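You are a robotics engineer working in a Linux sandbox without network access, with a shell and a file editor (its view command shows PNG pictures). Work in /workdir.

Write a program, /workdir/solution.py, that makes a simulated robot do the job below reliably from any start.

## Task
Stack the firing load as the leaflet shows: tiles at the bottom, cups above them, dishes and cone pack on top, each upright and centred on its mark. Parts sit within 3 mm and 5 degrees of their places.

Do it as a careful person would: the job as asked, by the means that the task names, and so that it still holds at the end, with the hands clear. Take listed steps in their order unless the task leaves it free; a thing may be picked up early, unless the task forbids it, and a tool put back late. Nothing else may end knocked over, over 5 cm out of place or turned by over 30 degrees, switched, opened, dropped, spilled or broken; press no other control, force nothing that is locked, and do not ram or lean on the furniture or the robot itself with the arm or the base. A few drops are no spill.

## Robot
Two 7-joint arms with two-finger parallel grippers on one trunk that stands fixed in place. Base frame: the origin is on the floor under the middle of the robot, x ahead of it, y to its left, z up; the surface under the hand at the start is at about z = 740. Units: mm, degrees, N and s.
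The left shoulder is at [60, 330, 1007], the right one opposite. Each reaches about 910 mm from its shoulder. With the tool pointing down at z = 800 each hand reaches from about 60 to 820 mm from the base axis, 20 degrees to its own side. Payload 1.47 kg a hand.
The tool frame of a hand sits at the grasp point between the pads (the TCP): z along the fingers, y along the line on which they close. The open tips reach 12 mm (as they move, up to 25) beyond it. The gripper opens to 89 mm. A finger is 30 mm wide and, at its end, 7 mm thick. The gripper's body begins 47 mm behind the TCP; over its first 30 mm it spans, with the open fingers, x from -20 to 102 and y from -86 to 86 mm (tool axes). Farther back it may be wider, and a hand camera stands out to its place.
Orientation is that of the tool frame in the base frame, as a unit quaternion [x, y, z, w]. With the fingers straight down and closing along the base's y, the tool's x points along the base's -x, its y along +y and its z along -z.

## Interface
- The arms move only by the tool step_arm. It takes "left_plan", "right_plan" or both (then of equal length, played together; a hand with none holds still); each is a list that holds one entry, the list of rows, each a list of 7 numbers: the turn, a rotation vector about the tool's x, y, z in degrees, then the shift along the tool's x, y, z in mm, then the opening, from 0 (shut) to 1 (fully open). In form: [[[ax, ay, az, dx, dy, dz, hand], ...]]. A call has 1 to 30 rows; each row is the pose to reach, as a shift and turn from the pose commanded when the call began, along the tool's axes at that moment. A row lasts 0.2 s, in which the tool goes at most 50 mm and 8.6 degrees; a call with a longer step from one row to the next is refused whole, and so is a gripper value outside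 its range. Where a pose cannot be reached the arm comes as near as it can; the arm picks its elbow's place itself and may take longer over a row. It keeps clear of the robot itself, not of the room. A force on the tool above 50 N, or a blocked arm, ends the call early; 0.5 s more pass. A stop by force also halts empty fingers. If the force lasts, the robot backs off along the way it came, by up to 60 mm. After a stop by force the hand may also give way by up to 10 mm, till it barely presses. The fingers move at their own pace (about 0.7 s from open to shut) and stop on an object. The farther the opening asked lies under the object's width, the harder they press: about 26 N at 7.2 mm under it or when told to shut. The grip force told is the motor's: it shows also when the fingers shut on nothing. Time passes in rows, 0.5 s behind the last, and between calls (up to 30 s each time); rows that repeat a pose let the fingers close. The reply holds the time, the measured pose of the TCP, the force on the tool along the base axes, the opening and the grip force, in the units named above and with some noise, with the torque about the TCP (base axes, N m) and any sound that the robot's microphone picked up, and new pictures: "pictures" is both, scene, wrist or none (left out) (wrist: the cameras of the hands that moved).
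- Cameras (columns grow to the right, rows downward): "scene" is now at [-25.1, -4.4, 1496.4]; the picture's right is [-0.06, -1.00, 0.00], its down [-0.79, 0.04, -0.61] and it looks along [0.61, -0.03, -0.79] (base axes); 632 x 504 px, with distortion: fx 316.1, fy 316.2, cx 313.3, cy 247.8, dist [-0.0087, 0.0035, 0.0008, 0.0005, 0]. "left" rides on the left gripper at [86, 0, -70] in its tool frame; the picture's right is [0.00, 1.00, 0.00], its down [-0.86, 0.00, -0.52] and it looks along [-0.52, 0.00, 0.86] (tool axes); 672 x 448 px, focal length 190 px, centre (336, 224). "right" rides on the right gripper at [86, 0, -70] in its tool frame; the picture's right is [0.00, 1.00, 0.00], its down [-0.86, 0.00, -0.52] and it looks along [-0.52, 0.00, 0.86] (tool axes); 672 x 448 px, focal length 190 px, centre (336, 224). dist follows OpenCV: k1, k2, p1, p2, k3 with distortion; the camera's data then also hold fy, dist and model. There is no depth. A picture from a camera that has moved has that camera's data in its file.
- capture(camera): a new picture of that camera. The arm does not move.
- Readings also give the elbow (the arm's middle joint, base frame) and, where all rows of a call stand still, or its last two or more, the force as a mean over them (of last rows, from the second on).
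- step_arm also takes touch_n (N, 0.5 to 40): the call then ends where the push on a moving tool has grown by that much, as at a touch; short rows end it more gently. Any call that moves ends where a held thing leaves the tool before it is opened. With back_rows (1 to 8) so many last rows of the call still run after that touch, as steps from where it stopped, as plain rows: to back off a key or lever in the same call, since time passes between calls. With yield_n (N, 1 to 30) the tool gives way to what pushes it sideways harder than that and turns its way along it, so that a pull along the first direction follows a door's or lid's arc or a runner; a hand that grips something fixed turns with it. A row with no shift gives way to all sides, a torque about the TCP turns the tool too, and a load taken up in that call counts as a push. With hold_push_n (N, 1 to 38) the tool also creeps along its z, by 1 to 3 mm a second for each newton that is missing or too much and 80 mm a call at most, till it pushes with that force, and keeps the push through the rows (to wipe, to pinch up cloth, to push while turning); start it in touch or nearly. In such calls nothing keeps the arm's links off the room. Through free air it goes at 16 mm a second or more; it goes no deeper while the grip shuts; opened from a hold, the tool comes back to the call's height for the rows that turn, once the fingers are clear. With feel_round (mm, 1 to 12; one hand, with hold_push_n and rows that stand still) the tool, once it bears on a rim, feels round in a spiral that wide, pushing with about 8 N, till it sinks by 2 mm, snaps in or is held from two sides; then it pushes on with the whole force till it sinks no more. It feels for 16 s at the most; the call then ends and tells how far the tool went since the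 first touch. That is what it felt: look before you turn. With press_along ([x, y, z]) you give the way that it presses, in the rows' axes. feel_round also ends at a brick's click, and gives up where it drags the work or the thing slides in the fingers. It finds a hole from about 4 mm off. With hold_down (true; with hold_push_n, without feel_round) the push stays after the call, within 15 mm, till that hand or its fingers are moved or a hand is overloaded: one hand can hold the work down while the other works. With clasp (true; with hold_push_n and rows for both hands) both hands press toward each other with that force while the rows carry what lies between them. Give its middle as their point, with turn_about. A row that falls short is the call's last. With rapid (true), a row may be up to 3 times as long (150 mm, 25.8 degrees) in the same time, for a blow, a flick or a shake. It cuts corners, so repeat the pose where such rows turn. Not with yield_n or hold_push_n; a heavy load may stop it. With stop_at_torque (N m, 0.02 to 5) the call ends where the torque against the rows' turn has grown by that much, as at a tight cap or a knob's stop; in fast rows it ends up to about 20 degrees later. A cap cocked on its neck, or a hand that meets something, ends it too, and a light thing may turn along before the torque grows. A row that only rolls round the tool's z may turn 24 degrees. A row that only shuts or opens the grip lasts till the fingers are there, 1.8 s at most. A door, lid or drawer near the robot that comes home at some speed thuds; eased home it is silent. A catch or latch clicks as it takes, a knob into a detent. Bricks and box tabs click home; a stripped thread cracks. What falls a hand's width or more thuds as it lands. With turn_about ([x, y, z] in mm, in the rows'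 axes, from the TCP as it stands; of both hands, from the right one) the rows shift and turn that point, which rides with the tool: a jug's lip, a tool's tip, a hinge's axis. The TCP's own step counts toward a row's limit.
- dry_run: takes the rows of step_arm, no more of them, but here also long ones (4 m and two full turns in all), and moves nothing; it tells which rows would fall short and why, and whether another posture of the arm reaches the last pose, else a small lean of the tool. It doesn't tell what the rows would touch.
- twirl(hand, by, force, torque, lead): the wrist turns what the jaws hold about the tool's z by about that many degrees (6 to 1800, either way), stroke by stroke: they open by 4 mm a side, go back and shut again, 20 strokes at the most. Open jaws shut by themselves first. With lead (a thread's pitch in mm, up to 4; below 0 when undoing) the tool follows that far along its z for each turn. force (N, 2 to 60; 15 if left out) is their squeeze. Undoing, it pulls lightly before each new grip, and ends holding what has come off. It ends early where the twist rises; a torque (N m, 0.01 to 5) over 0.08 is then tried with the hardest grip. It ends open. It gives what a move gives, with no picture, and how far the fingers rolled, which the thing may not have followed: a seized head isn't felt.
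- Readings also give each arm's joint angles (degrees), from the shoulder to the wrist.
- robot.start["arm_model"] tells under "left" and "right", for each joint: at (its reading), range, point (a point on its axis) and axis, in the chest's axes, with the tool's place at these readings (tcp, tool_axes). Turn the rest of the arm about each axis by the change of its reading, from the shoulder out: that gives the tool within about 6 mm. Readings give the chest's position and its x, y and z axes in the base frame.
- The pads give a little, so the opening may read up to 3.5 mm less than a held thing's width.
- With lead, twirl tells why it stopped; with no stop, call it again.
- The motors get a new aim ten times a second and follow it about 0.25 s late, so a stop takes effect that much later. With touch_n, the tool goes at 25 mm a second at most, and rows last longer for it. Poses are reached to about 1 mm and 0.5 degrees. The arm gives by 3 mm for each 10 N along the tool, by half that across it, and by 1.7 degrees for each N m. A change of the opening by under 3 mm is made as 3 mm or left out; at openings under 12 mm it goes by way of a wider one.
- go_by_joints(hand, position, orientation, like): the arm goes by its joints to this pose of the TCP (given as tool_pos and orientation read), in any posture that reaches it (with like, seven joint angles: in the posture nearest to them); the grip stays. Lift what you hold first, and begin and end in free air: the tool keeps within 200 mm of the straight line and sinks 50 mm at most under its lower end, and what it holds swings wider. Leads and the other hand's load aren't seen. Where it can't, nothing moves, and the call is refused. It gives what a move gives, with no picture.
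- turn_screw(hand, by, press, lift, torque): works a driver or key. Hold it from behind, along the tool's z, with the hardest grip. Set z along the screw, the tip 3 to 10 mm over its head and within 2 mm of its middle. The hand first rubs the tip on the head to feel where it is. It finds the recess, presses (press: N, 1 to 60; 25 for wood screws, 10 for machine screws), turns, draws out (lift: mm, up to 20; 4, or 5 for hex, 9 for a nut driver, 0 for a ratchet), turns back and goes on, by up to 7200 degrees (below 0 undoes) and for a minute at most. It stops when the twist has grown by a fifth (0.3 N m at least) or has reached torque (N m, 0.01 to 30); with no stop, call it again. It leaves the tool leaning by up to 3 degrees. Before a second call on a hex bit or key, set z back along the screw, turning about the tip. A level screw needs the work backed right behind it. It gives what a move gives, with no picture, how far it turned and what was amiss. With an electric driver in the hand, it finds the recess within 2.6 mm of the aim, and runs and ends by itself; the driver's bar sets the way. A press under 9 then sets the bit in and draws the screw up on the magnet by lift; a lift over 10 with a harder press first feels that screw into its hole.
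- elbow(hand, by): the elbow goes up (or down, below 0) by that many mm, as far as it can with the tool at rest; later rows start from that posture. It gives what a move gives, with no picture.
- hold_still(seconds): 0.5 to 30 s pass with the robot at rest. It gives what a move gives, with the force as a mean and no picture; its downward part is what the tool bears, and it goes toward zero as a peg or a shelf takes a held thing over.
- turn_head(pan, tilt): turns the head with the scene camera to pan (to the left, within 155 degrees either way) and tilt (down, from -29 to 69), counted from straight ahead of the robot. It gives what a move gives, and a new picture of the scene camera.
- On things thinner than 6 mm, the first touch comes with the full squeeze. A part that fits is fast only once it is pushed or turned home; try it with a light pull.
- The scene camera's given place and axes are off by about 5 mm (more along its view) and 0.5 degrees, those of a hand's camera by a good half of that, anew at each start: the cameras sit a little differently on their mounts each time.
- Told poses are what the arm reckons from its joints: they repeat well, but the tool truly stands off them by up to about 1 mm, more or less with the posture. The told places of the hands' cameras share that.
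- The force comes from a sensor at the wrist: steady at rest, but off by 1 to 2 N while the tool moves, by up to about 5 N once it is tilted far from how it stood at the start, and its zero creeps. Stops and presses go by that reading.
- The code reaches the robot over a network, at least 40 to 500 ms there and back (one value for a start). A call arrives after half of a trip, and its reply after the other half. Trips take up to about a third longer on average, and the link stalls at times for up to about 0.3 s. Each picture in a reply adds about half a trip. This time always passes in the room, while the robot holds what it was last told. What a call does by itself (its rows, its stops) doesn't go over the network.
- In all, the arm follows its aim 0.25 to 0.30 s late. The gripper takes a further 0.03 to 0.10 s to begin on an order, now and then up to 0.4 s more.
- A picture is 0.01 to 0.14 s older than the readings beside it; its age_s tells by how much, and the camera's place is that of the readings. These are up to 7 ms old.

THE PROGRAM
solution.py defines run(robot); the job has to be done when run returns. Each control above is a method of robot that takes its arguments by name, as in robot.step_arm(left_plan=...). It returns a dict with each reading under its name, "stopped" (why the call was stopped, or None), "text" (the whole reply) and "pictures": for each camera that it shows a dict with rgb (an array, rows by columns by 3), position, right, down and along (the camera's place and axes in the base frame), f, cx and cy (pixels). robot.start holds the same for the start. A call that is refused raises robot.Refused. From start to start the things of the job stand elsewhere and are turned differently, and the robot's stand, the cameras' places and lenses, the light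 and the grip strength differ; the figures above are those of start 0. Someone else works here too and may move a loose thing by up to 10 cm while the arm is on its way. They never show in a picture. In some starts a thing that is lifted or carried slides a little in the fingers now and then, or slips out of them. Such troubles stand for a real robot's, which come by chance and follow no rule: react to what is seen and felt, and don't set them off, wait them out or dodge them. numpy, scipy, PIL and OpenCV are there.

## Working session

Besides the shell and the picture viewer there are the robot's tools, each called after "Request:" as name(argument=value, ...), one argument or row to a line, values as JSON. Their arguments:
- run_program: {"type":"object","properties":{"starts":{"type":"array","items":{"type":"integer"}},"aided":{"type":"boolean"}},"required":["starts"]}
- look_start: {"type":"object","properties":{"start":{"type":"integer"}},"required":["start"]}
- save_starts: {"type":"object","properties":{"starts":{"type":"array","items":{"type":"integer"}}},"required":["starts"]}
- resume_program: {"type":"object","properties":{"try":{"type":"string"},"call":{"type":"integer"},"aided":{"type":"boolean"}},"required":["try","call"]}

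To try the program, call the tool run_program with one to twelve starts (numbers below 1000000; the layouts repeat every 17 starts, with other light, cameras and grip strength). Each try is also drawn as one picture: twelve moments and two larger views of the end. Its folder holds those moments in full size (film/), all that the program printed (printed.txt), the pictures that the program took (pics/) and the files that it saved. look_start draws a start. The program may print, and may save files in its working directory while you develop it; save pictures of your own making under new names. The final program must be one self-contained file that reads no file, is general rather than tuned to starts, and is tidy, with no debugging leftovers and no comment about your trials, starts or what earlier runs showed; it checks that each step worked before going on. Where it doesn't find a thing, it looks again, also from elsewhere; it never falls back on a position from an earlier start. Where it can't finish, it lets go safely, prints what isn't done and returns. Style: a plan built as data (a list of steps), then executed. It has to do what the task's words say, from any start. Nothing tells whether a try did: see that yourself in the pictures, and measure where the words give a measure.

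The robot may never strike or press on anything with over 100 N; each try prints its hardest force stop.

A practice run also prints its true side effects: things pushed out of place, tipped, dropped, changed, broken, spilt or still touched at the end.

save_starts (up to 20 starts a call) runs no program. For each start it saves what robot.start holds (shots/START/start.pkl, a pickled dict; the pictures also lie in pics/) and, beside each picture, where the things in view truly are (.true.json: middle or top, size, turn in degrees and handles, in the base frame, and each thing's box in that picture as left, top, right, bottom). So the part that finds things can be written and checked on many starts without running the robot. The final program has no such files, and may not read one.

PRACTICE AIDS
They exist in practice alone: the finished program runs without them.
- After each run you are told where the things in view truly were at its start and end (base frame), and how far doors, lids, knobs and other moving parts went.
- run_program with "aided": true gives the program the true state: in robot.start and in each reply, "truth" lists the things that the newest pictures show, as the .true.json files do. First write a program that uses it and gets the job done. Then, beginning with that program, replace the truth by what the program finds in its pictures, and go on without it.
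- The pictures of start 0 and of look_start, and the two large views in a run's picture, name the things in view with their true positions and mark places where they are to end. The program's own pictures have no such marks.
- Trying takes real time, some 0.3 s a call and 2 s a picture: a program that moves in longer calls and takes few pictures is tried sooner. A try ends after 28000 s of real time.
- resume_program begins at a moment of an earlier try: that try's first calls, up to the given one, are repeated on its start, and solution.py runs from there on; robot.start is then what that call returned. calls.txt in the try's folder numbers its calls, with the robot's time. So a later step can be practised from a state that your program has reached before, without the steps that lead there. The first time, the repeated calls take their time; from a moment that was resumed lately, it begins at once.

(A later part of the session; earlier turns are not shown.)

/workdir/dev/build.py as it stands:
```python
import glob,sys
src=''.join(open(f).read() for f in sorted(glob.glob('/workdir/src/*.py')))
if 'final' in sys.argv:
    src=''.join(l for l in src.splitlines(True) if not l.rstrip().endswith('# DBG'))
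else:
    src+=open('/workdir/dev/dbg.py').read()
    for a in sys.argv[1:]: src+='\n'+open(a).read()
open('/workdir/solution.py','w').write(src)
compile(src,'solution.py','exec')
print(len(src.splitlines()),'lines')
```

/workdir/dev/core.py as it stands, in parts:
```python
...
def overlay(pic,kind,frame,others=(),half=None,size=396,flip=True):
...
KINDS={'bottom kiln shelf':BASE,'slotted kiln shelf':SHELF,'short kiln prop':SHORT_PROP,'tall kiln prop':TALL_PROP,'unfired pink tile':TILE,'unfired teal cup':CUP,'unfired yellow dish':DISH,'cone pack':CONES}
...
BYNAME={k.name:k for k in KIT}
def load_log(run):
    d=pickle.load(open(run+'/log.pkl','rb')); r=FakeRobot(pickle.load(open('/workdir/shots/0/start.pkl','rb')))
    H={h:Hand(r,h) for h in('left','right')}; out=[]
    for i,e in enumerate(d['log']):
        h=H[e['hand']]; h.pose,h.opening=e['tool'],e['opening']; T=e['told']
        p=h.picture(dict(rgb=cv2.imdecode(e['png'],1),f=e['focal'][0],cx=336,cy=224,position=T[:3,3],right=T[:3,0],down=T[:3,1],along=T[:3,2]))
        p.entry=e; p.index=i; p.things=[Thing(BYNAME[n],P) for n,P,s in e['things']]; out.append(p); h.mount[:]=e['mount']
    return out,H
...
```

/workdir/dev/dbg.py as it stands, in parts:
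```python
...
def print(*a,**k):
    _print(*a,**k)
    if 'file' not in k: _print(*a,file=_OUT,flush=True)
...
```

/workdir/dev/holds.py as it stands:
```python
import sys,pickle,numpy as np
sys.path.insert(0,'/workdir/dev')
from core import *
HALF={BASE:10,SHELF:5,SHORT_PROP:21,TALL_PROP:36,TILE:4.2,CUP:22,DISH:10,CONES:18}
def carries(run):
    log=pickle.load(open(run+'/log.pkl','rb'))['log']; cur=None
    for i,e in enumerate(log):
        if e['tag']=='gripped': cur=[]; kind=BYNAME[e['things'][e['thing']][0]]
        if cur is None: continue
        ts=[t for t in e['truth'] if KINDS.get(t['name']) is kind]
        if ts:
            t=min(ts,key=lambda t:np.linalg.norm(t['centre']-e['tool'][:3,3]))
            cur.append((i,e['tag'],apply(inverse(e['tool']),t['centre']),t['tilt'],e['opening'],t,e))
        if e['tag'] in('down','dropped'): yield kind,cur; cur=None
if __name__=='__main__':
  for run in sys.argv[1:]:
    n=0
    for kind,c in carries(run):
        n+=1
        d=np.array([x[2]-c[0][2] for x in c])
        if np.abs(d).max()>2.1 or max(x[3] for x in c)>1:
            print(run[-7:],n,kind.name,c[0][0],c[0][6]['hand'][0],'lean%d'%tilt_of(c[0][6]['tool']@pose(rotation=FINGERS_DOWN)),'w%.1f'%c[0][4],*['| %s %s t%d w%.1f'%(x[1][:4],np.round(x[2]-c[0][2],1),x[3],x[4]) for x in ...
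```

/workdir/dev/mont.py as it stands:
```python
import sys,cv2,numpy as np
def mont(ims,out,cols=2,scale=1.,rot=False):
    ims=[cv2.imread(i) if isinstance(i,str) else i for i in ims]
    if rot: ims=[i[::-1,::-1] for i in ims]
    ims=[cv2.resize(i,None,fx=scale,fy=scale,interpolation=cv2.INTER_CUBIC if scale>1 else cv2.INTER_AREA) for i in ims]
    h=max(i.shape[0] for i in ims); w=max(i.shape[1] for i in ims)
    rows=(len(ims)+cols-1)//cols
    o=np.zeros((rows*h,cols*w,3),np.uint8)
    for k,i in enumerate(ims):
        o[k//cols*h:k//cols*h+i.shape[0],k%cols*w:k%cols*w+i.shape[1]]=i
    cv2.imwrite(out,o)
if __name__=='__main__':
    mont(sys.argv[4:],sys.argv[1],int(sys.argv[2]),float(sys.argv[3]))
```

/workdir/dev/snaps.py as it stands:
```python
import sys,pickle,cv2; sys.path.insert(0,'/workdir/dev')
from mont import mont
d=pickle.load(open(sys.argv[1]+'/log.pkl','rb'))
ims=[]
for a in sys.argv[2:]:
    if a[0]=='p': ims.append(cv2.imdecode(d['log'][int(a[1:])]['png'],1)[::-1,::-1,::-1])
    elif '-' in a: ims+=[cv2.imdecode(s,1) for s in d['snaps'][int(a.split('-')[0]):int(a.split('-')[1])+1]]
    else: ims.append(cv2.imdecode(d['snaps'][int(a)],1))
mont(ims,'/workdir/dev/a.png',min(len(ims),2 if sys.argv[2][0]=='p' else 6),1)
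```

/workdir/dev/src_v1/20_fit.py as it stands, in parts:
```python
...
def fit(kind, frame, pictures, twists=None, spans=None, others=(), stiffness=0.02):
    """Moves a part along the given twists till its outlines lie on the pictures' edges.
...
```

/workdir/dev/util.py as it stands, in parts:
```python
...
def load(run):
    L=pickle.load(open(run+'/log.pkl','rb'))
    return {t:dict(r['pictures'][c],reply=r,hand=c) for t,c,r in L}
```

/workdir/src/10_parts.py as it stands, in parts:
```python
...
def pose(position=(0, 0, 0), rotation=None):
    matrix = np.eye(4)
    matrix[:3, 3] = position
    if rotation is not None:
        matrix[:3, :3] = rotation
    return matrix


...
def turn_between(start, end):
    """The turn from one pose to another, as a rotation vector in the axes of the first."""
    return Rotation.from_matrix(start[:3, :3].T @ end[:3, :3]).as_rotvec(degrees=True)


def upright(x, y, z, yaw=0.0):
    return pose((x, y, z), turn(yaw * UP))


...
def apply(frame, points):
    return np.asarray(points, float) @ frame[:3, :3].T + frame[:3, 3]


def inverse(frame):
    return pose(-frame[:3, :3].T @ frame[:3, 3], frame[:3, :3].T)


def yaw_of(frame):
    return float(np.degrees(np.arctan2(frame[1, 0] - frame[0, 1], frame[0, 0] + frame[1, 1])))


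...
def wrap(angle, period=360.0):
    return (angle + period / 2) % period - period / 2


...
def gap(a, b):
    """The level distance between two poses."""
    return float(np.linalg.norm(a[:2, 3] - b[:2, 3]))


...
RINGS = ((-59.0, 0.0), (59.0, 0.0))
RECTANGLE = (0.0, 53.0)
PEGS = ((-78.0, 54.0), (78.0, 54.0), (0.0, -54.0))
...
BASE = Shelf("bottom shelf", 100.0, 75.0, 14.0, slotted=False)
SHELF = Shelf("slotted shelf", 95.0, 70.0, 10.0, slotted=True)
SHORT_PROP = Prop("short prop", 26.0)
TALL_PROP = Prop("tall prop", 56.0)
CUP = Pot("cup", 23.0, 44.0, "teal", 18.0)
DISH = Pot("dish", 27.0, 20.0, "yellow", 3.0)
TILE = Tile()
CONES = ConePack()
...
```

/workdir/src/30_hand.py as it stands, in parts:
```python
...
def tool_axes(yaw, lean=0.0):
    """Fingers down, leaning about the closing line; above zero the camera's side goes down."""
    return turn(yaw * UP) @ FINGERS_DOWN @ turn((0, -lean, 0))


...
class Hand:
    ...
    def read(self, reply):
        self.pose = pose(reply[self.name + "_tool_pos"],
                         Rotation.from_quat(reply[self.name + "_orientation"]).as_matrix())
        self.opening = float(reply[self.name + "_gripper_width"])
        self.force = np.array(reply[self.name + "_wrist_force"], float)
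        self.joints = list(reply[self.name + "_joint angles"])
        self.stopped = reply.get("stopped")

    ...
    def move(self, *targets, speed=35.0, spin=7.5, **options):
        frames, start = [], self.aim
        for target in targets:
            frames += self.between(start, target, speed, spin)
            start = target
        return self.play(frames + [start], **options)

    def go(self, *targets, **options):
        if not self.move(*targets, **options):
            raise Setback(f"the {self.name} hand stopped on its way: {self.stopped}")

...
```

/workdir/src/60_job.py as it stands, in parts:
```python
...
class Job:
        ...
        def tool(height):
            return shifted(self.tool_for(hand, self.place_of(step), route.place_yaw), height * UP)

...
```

View /workdir/dev/a.png

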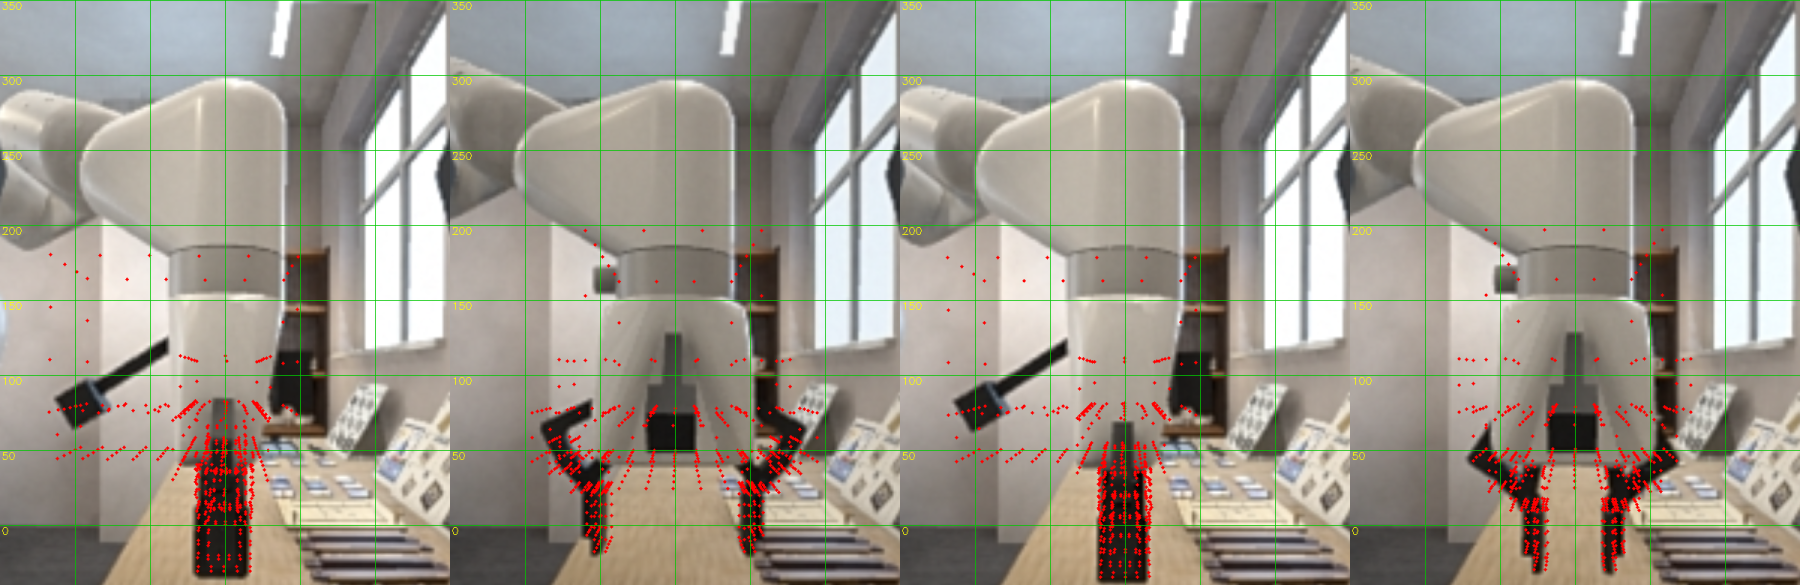

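```bash
cd /workdir; python3 - <<'EOF'
import pickle
log=pickle.load(open('/workdir/runs/012_start34/log.pkl','rb'))['log']
for i,e in enumerate(log):
    if i>118 and e['tag']!='survey': print(i,e['tag'],e['hand'],e['tool'][:3,3].round(1),e['opening'],e['joints'])
EOF
python3 dev/snaps.py runs/012_start34 p126 p139; ls runs/012_start34/film
```

```text
119 round left [636.9 291.7 769.4] 37.5 [-32.5, 62.9, 57.7, 79.2, -49.3, 80.6, 19.3]
120 gripped left [636.9 291.3 769.5] 23.9 [-32.2, 62.8, 57.5, 79.2, -49.4, 80.7, 19.6]
121 lifted left [636.5 291.7 784.6] 23.9 [-32.6, 61.3, 58.1, 79.2, -48.2, 81.8, 19.1]
122 over left [637.7 -69.5 910.9] 23.9 [5.7, 55.4, 48.7, 60.4, -28.4, 69.5, 132.5]
123 aligned left [638.3 -69.  902.2] 23.9 [5.6, 55.8, 48.4, 61.1, -28.5, 68.4, 132.4]
124 down left [638.6 -69.5 882.4] 23.9 [5.3, 56.7, 47.6, 62.9, -28.7, 65.8, 132.4]
125 after left [638.4 -69.2 927.7] 37.5 [6.8, 54.4, 47.6, 58.2, -26.7, 71.5, 131.7]
126 hover left [515.2  17.1 823.1] 37.5 [-24.5, 65.2, 80.5, 102.6, -67.1, 76.2, -105.5]
139 hover left [515.6  17.3 823.1] 35.6 [-24.3, 64.3, 79.8, 102.7, -66.5, 75.5, -105.4]
152 hover left [516.4  17.8 822.8] 36.1 [-24.2, 64.7, 80.1, 102.4, -66.9, 76.1, -105.4]
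00_0s.png
01_27s.png
02_54s.png
03_114s.png
04_145s.png
05_189s.png
06_263s.png
07_331s.png
08_414s.png
09_543s.png
10_677s.png
11_804s.png
```

View /workdir/dev/a.png

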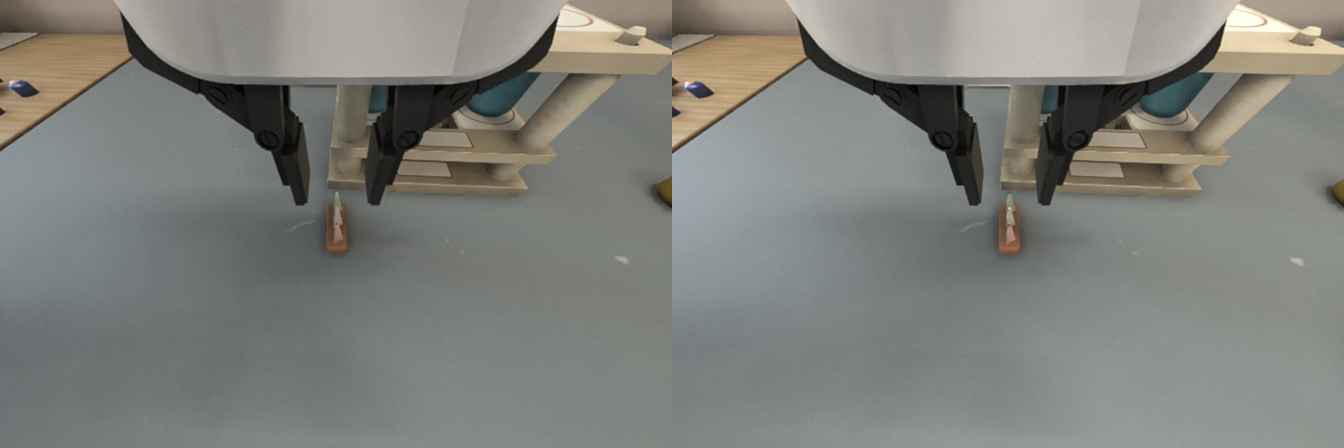

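View /workdir/runs/012_start34/film.png

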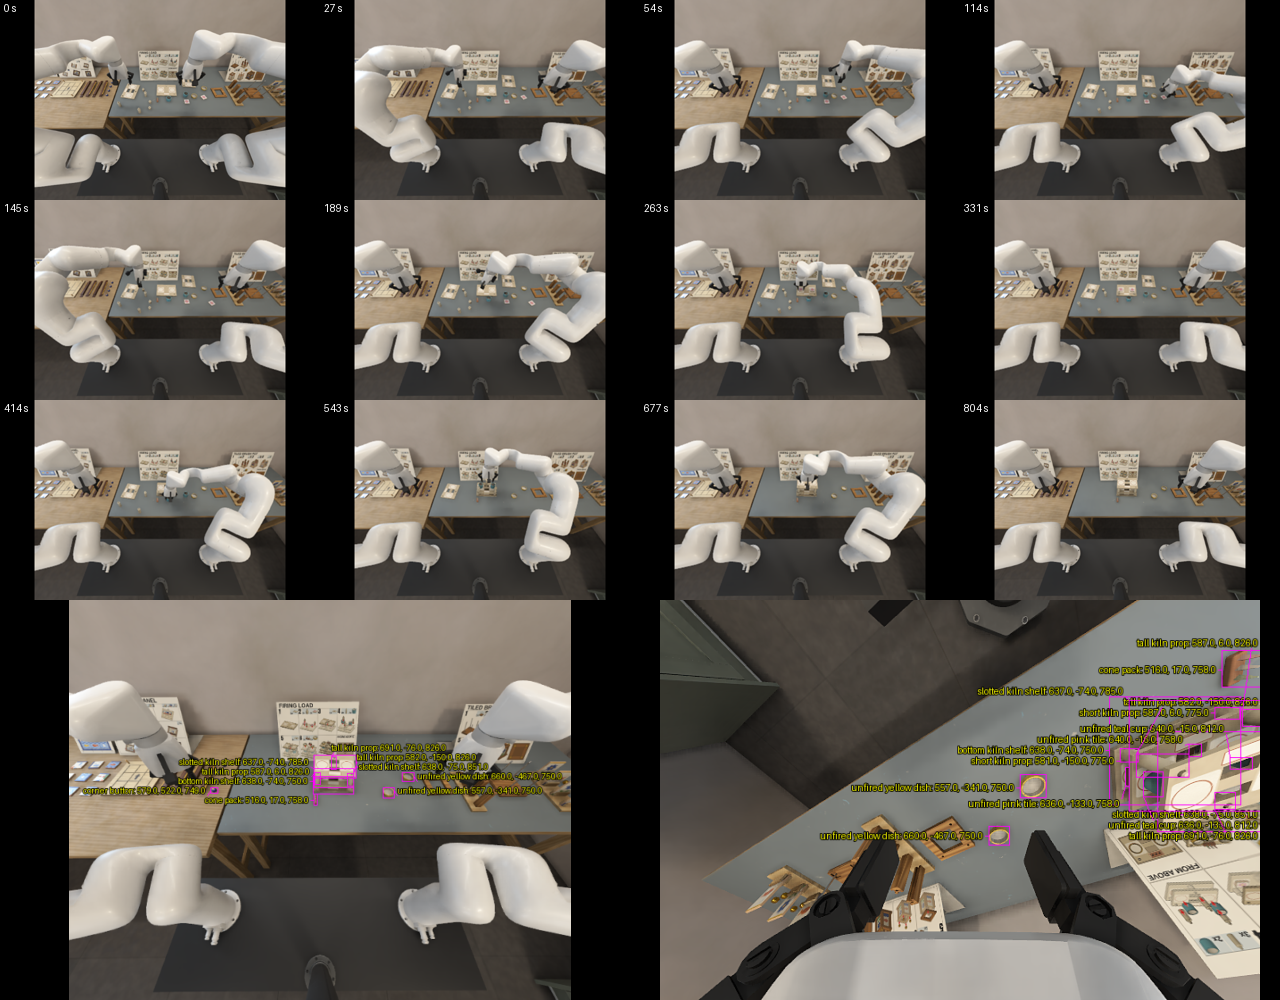

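```bash
cd /workdir; grep -n capture runs/012_start34/calls.txt | sed -n 127p; cat > dev/ex7.py <<'EOF'
def _run(robot):
    s0=_pk.load(open('/workdir/shots/0/start.pkl','rb')) if 'arm_model' not in robot.start else {}
    print(sorted(robot.start.keys()))
    for k,v in s0.items(): robot.start.setdefault(k,v)
    job=Job(robot); L,R=job.hands
    L.read(robot.hold_still(seconds=0.5)); L.aim=L.pose; L.asked=36.
    def probe(x,y,yaw,z0,z1):
        L.go(pose((x,y,z0),tool_axes(yaw,0)),speed=12.)
        ok=L.move(pose((x,y,z1),tool_axes(yaw,0)),speed=2.,touch_n=3.)
        print('yaw',yaw,'x',x,'y',y,'free' if ok else 'TOUCH',L.pose[:3,3].round(1),L.force)
        L.go(pose((x,y,z0),tool_axes(yaw,0)),speed=12.)
    probe(517,17,0,810,768)
    probe(505,17,0,810,768)
    L.go(pose((500,-74,823),tool_axes(0,0)))
    for x in (505,511,517,523,529): probe(x,-74,0,810,768)
    L.go(pose((470,-74,823),tool_axes(0,0)))
    L.go(pose((470,-74,823),tool_axes(90,0)))
    for x in (484,492): probe(x,-74,90,823,768)
EOF
python3 dev/build.py dev/ex7.py; python3 - <<'EOF'
import pickle
d=pickle.load(open('/workdir/shots/0/start.pkl','rb'))
print({k:d[k] for k in ('chest position','chest axes')}, d['arm_model']['left']['point'][0], d['arm_model']['left']['range'])
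EOF
```

```text
308:308 595.2 s capture
1618 lines
{'chest position': [-0.2, 0.0, 1007.0], 'chest axes': [[1.0, -0.0002, 0.0], [0.0002, 1.0, 0.0], [0.0, 0.0, 1.0]]} [60.0, 330.0, 0.0] [[-175.0, 175.0], [-116.0, 118.0], [-175.0, 175.0], [-3.0, 181.0], [-175.0, 175.0], [-95.0, 178.0], [-175.0, 175.0]]
```

Request:
resume_program(
  try="runs/012_start34",
  call=308,
)

```text
start 34: the program ran to its end; ended at 674 s after 31 calls; force stops 0; side effects: none; picture: runs/015_start34/film.png
truly, at the start (base frame, mm): bottom kiln shelf middle [638.0, -74.0, 750.0], turned 88.0 degrees; unfired pink tile middle [497.0, -259.0, 744.0], turned 92.0 degrees; unfired pink tile middle [548.0, -435.0, 744.0], turned -68.0 degrees; short kiln prop middle [639.0, 164.0, 761.0], turned 167.0 degrees; short kiln prop middle [487.0, 87.0, 761.0], turned -170.0 degrees; short kiln prop middle [421.0, 86.0, 761.0], turned -56.0 degrees; slotted kiln shelf middle [631.0, 293.0, 745.0], turned -11.0 degrees; unfired teal cup middle [516.0, -89.0, 762.0], turned -83.0 degrees; unfired teal cup middle [566.0, -257.0, 762.0], turned 107.0 degrees; tall kiln prop middle [386.0, 172.0, 776.0], turned -58.0 degrees; tall kiln prop middle [452.0, 358.0, 776.0], turned 141.0 degrees; tall kiln prop middle [568.0, 134.0, 776.0], turned -58.0 degrees; slotted kiln shelf middle [778.0, -327.0, 745.0], turned -5.0 degrees; unfired yellow dish middle [557.0, -341.0, 750.0], turned -26.0 degrees; unfired yellow dish middle [660.0, -467.0, 750.0], turned -46.0 degrees; cone pack middle [516.0, 17.0, 758.0], turned 1.0 degrees
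truly, at the end (base frame, mm): bottom kiln shelf middle [638.0, -74.0, 750.0], turned 88.0 degrees; unfired pink tile middle [640.0, -16.0, 758.0], turned 88.0 degrees; unfired pink tile middle [636.0, -133.0, 758.0], turned -2.0 degrees; short kiln prop middle [581.0, -150.0, 775.0], turned -172.0 degrees; short kiln prop middle [587.0, 6.0, 775.0], turned -58.0 degrees; slotted kiln shelf middle [638.0, -75.0, 851.0], turned 88.0 degrees; unfired teal cup middle [636.0, -133.0, 812.0], turned -85.0 degrees; unfired teal cup middle [640.0, -15.0, 812.0], turned 105.0 degrees; tall kiln prop middle [582.0, -150.0, 826.0], turned -60.0 degrees; tall kiln prop middle [691.0, -76.0, 826.0], turned 139.0 degrees; tall kiln prop middle [587.0, 6.0, 826.0], turned -60.0 degrees; slotted kiln shelf middle [637.0, -74.0, 785.0], turned 88.0 degrees; unfired yellow dish middle [557.0, -341.0, 750.0], turned -26.0 degrees; unfired yellow dish middle [660.0, -467.0, 750.0], turned -46.0 degrees; cone pack middle [516.0, 17.0, 758.0], turned 1.0 degrees; grooved post middle [481.0, -740.0, 804.0], turned -90.0 degrees
['arm_model', 'chest axes', 'chest position', 'head pan, tilt', 'left_elbow', 'left_grasp_force', 'left_gripper_width', 'left_joint angles', 'left_orientation', 'left_tool_pos', 'left_wrist_force', 'left_wrist_torque', 'pictures', 'right_elbow', 'right_grasp_force', 'right_gripper_width', 'right_joint angles', 'right_orientation', 'right_tool_pos', 'right_wrist_force', 'right_wrist_torque', 'stopped', 'taken', 'text', 'time']
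yaw 0 x 517 y 17 TOUCH [517.3  16.5 774.2] [-0.1  0.2  0.9]
yaw 0 x 505 y 17 free [505.4  17.  767.9] [ 0.2 -0.1  0.1]
yaw 0 x 505 y -74 free [504.9 -73.8 768.1] [0.1 0.  0.2]
yaw 0 x 511 y -74 free [511.4 -74.3 767.8] [0.2 0.1 0.3]
yaw 0 x 517 y -74 TOUCH [517.2 -74.9 774.3] [-0.3  0.   0.9]
yaw 0 x 523 y -74 TOUCH [522.9 -74.4 774.3] [-0.2  0.2  0.5]
yaw 0 x 529 y -74 TOUCH [528.9 -74.4 774.3] [-0.4  0.2  0.7]
yaw 90 x 484 y -74 free [483.9 -74.1 767.6] [ 0.1 -0.1  0.4]
yaw 90 x 492 y -74 free [492.2 -74.4 768.4] [-0.1  0.   0.1]
cpu 0 pictures 0
```

```bash
cd /workdir; cat > dev/inhand.py <<'EOF'
import sys; sys.path.insert(0,'/workdir/dev')
from core import *
from holds import carries
import collections
cv2.setNumThreads(1)
def hold_fit(kind,tool,in_hand,p,spans=(4.,7.,8.)):
    ax=tool[:3,:3]
    tw=np.array([[*ax[:,0],0,0,0],[*ax[:,2],0,0,0],[0,0,0,*ax[:,1]]])
    f=fit(kind,tool@in_hand,[p],tw,spans)
    return inverse(tool)@f.pose,f
rows=collections.defaultdict(list)
for run in sys.argv[1:]:
    P,H=load_log(run)
    for kind,c in carries(run):
        ih=c[1][6]['in_hand']
        ref,f0=hold_fit(kind,c[0][6]['tool'],ih,P[c[0][0]])
        mid=np.array([0,0,kind.height/2])
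        for x in c[1:]:
            if x[1] not in('lifted','over','aligned','down'): continue
            now,f=hold_fit(kind,x[6]['tool'],ih,P[x[0]])
            d=apply(now,mid)-apply(ref,mid); da=apply(now,mid)-apply(ih,mid); tr=x[2]-c[0][2]
            rows[kind.name].append((run[-2:],x[0],x[1],d[0],d[2],da[0],da[2],np.linalg.norm(turn_between(ih,now)),tr[0],tr[2],x[3],f.match))
for k,R in rows.items():
    A=np.array([r[3:] for r in R]); still=np.abs(A[:,6])<2.1
    print(k,len(R),'diff sd',A[still,:2].std(0),'abs mean',A[still,2:4].mean(0),'sd',A[still,2:4].std(0),'max',np.abs(A[still,2:5]).max(0),'match min',A[still,-1].min().round(2))
    for r,a in zip(R,A):
        if abs(a[6])>=2.1 and r[2] in('over','aligned'): print('    ',r[:3],'diff',a[:2].round(1),'abs',a[2:5].round(1),'true',a[5:8].round(1),a[-1].round(2))
EOF
OMP_NUM_THREADS=1 python3 dev/inhand.py runs/012_*
```

```text
tile 96 diff sd [0.97 0.79] abs mean [ 0.43 -0.69] sd [0.94 0.68] max [2.71 2.56 7.33] match min 0.58
     ('34', 38, 'over') diff [-0.   3.2] abs [1.  2.2 1.5] true [0.6 3.1 1. ] 0.8
     ('34', 39, 'aligned') diff [0.2 2.6] abs [1.2 1.6 1.3] true [0.1 3.2 1. ] 0.93
     ('38', 16, 'over') diff [-1.1  5.5] abs [-0.7  5.1  1.5] true [0.7 4.7 1. ] 0.8
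     ('38', 17, 'aligned') diff [0.6 3.2] abs [0.9 2.9 0.8] true [0.3 5.4 1. ] 0.92
short prop 144 diff sd [1.28 0.95] abs mean [-1.64  1.32] sd [1.19 0.88] max [4.18 3.19 4.72] match min 0.33
slotted shelf 94 diff sd [0.75 0.69] abs mean [ 0.12 -0.21] sd [0.76 0.75] max [2.19 2.8  1.33] match min 0.32
     ('34', 122, 'over') diff [2.1 6. ] abs [2.1 5.9 8.1] true [2.3 7.  8. ] 0.66
     ('34', 123, 'aligned') diff [1.9 6.8] abs [1.9 6.7 8.2] true [2.9 7.2 8. ] 0.77
     ('39', 108, 'over') diff [-0.   2.6] abs [-0.1  3.   0.2] true [-2.1  3.2  1. ] 0.56
     ('39', 109, 'aligned') diff [-0.2  2.6] abs [-0.3  3.   0.4] true [-2.5  3.3  1. ] 0.47
     ('40', 58, 'over') diff [0.4 2.8] abs [0.4 2.5 0.1] true [-0.1  2.9  0. ] 0.87
     ('40', 59, 'aligned') diff [0.5 2.6] abs [0.4 2.2 0. ] true [-0.   2.2  0. ] 0.95
     ('45', 123, 'over') diff [0.4 4.5] abs [0.4 3.9 0.5] true [3.  4.9 0. ] 0.69
     ('45', 124, 'aligned') diff [0.9 4.7] abs [0.9 4.1 0.4] true [2.9 4.7 0. ] 0.9
cup 97 diff sd [0.83 0.63] abs mean [ 0.53 -0.39] sd [1.06 0.74] max [3.07 1.97 1.73] match min 0.66
     ('37', 104, 'over') diff [-1.6 -8. ] abs [-1.8 -7.9  5.4] true [ 0.3 21.8  1. ] 0.12
     ('37', 105, 'aligned') diff [-2.8 -5. ] abs [-3.  -4.9  8.3] true [-0.1 21.   1. ] 0.12
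tall prop 132 diff sd [0.91 0.56] abs mean [-1.22  1.  ] sd [0.94 0.53] max [3.6  2.21 4.55] match min 0.32
     ('41', 98, 'over') diff [-0.3  3.6] abs [-1.5  4.5  0.7] true [0.4 3.4 0. ] 0.75
     ('41', 99, 'aligned') diff [-0.6  4. ] abs [-1.8  4.9  1.1] true [0.7 3.4 0. ] 0.73
     ('45', 97, 'aligned') diff [-1.1  3.3] abs [-2.1  4.   0. ] true [1.  3.1 0. ] 0.59
     ('45', 112, 'over') diff [0.3 3.6] abs [-0.7  4.4  1.4] true [-0.7  3.8  0. ] 0.7
     ('45', 113, 'aligned') diff [-0.3  3.8] abs [-1.3  4.6  0.4] true [-1.   4.5  0. ] 0.7
cone pack 35 diff sd [3.09 4.22] abs mean [ 1.33 -2.21] sd [3.09 4.29] max [10.97 16.66  8.86] match min 0.33
     ('45', 131, 'over') diff [ 4.  -3.1] abs [ 3.4 -3.8  2.5] true [2.5 2.8 1. ] 0.62
     ('45', 132, 'aligned') diff [-0.8  5.4] abs [-1.4  4.8  0.6] true [2.6 2.8 1. ] 0.84
dish 56 diff sd [0.6  0.45] abs mean [ 0.62 -0.46] sd [0.74 0.52] max [2.47 1.76 1.38] match min 0.7
     ('41', 137, 'over') diff [ 0.3 -2.7] abs [ 1.3 -3.6  1.6] true [ 0.8 -3.1  1. ] 0.96
     ('41', 138, 'aligned') diff [ 0.6 -2.9] abs [ 1.6 -3.9  1.7] true [ 0.  -2.6  1. ] 0.93
```

```bash
cd /workdir; cat > dev/placed.py <<'EOF'
import sys; sys.path.insert(0,'/workdir/dev')
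from core import *
import collections
HALF={BASE:10,SHELF:5,SHORT_PROP:21,TALL_PROP:36,TILE:4.2,CUP:22,DISH:10,CONES:18}
cv2.setNumThreads(1)
R=collections.defaultdict(list)
for run in sys.argv[1:]:
    P,H=load_log(run)
    txt=open(run+'/printed.txt').read()
    slid=[int(l.split('pic ')[1].split()[0]) for l in txt.splitlines() if l.startswith('SLID')]
    for p in P:
        e=p.entry
        if e['tag'] not in('after','down','review','aligned'): continue
        T=[(KINDS[t['name']],t) for t in e['truth'] if t['name'] in KINDS]
        # uppermost true shelf of the stack
        base=next(t for t in p.things if t.kind is BASE)
        sh=[(k,t) for k,t in T if isinstance(k,Shelf) and np.linalg.norm(t['centre'][:2]-base.pose[:2,3])<8 and t['tilt']<2]
        if not sh: continue
        if e['tag']=='review': things=[t for t in p.things if gap(t.pose,base.pose)<100 and not isinstance(t.kind,Shelf) and t.pose[2,3]>max(s[1]['centre'][2] for s in sh)]
        else: things=[p.things[e['thing']]]
        for th in things:
            kind=th.kind
            if kind is SHELF: continue
            k,s=max(sh,key=lambda a:a[1]['centre'][2])
            ts=[t for kk,t in T if kk is kind and np.linalg.norm(t['centre'][:2]-e['tool'][:2,3])<130 and t['centre'][2]>s['centre'][2]]
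            if not ts: continue
            shelf=max((t for t in p.things if isinstance(t.kind,Shelf) and gap(t.pose,base.pose)<8),key=lambda t:t.pose[2,3])
            if abs(shelf.pose[2,3]+HALF[shelf.kind]-s['centre'][2])>3: continue
            t=min(ts,key=lambda t:np.linalg.norm(t['centre'][:2]-(th.pose[:2,3] if e['tag']!='aligned' else e['tool'][:2,3])))
            S=upright(*s['centre'],s['yaw']); 
            if abs(wrap(s['yaw']-yaw_of(shelf.pose)))>5: continue
            loc=apply(inverse(S),t['centre'])[:2]
            spots=np.array(list(RINGS)+[RECTANGLE]+list(PEGS)); spot=spots[np.linalg.norm(spots-loc,axis=1).argmin()]
            err=e['tool'][:3,:3].T@S[:3,:3]@[*(loc-spot),0]
            if e['tag'] in('down','aligned'):
                if not any(0<=p.index-i<6 for i in slid): R[kind.name,e['tag']+' true'].append(err[:2])
            if e['tag']=='aligned': continue
            others=[o for o in p.things if o is not th]
            f=fit(kind,th.pose,[p],spans=(4,4,2),others=others)
            g=fit(shelf.kind,shelf.pose,[p],spans=(4,4,2),others=[o for o in p.things if o is not shelf])
            if f.seen<0.2: continue
            m=apply(inverse(g.pose),f.pose[:3,3])[:2]
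            R[kind.name,e['tag']+' meas-true'].append([*(e['tool'][:3,:3].T@S[:3,:3]@[*(m-loc),0])[:2]])
for k in sorted(R):
    A=np.array(R[k]); print(k,len(A),'mean',A.mean(0),'sd',A.std(0),'max',np.abs(A).max(0))
EOF
OMP_NUM_THREADS=1 python3 dev/placed.py runs/012_*
```

```text
('cone pack', 'after meas-true') 8 mean [-0.87  0.06] sd [0.68 0.74] max [1.66 1.27]
('cone pack', 'aligned true') 7 mean [ 0.19 -0.28] sd [0.39 1.06] max [0.79 2.35]
('cone pack', 'down meas-true') 8 mean [-0.84  0.46] sd [0.51 1.88] max [1.52 5.27]
('cone pack', 'down true') 7 mean [ 0.47 -0.29] sd [0.68 1.05] max [1.72 2.35]
('cone pack', 'review meas-true') 14 mean [-2.18 -0.11] sd [1.58 1.12] max [7.34 2.39]
('cup', 'after meas-true') 24 mean [0.31 0.34] sd [0.6  0.35] max [1.65 0.99]
('cup', 'aligned true') 22 mean [-0.58 -0.36] sd [1.05 0.63] max [3.1  2.19]
('cup', 'down meas-true') 24 mean [0.43 0.28] sd [0.77 0.4 ] max [2.67 0.85]
('cup', 'down true') 22 mean [-0.62 -0.27] sd [1.09 0.71] max [3.1  2.19]
('cup', 'review meas-true') 48 mean [ 0.31 -0.01] sd [0.53 0.51] max [1.67 1.2 ]
('dish', 'after meas-true') 14 mean [ 0.49 -0.08] sd [0.64 0.43] max [1.61 0.9 ]
('dish', 'aligned true') 11 mean [-0.65  0.02] sd [0.65 0.78] max [1.34 1.29]
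('dish', 'down meas-true') 14 mean [ 0.51 -0.07] sd [0.83 0.58] max [1.75 1.42]
('dish', 'down true') 11 mean [-0.78  0.11] sd [0.7  0.95] max [1.96 1.98]
('dish', 'review meas-true') 28 mean [0.35 0.1 ] sd [0.49 0.48] max [1.54 1.37]
('short prop', 'after meas-true') 36 mean [ 0.7  -0.19] sd [0.88 1.33] max [2.26 5.37]
('short prop', 'aligned true') 35 mean [-0.46 -0.16] sd [0.7  0.74] max [1.63 1.97]
('short prop', 'down meas-true') 36 mean [ 0.7  -0.16] sd [1.14 0.51] max [3.92 1.02]
('short prop', 'down true') 35 mean [-0.45  0.09] sd [0.74 0.61] max [1.85 1.41]
('short prop', 'review meas-true') 72 mean [ 0.64 -0.06] sd [1.34 0.94] max [10.11  4.64]
('tall prop', 'after meas-true') 33 mean [ 0.09 -0.23] sd [0.68 0.52] max [1.7  1.34]
('tall prop', 'aligned true') 28 mean [-0.22 -0.08] sd [0.8  0.52] max [1.52 1.05]
('tall prop', 'down meas-true') 33 mean [0.55 0.01] sd [0.9  0.51] max [3.48 1.39]
('tall prop', 'down true') 28 mean [-0.24 -0.07] sd [0.79 0.64] max [1.52 1.9 ]
('tall prop', 'review meas-true') 70 mean [0.61 0.08] sd [0.74 0.65] max [3.48 2.14]
('tile', 'after meas-true') 24 mean [ 0.18 -0.01] sd [0.54 0.46] max [1.25 1.09]
('tile', 'aligned true') 22 mean [-0.24 -0.05] sd [0.64 0.57] max [2.13 1.13]
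('tile', 'down meas-true') 24 mean [ 0.09 -0.12] sd [0.6  0.48] max [1.41 0.87]
('tile', 'down true') 22 mean [-0.27  0.  ] sd [0.76 0.74] max [2.13 1.92]
('tile', 'review meas-true') 48 mean [0.22 0.1 ] sd [0.5  0.48] max [1.39 1.34]
```

```bash
cd /workdir; cat > dev/show.py <<'EOF'
import sys; sys.path.insert(0,'/workdir/dev')
from core import *
kind=BYNAME[sys.argv[1]]; tags=sys.argv[2].split(','); ims=[]
for run in sys.argv[3:]:
    P,H=load_log(run)
    for p in P:
        e=p.entry
        if e['tag'] not in tags: continue
        if e['tag']=='review': ths=[t for t in p.things if t.kind is kind and t.pose[2,3]>745+(40 if kind is TALL_PROP else 0)][:1]
        else: ths=[t for t in [p.things[e['thing']]] if t.kind is kind]
        for th in ths:
            others=[o for o in p.things if o is not th]
            F=e['tool']@e['in_hand'] if e['tag'] in('lifted','over','aligned') else th.pose
            f=fit(kind,F,[p],spans=(4,4,2),others=others)
            im=overlay(p,kind,f.pose,others,size=300); cv2.putText(im,'%s %s %.2f'%(run[-2:],e['tag'],f.match),(2,14),0,.5,(255,0,0)); ims.append(im)
mont(ims[:18],'dev/a.png',6,1)
EOF
python3 dev/show.py "cone pack" round,gripped,aligned,after,review runs/012_start{35,39,44}
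```

```text
(no output)
```

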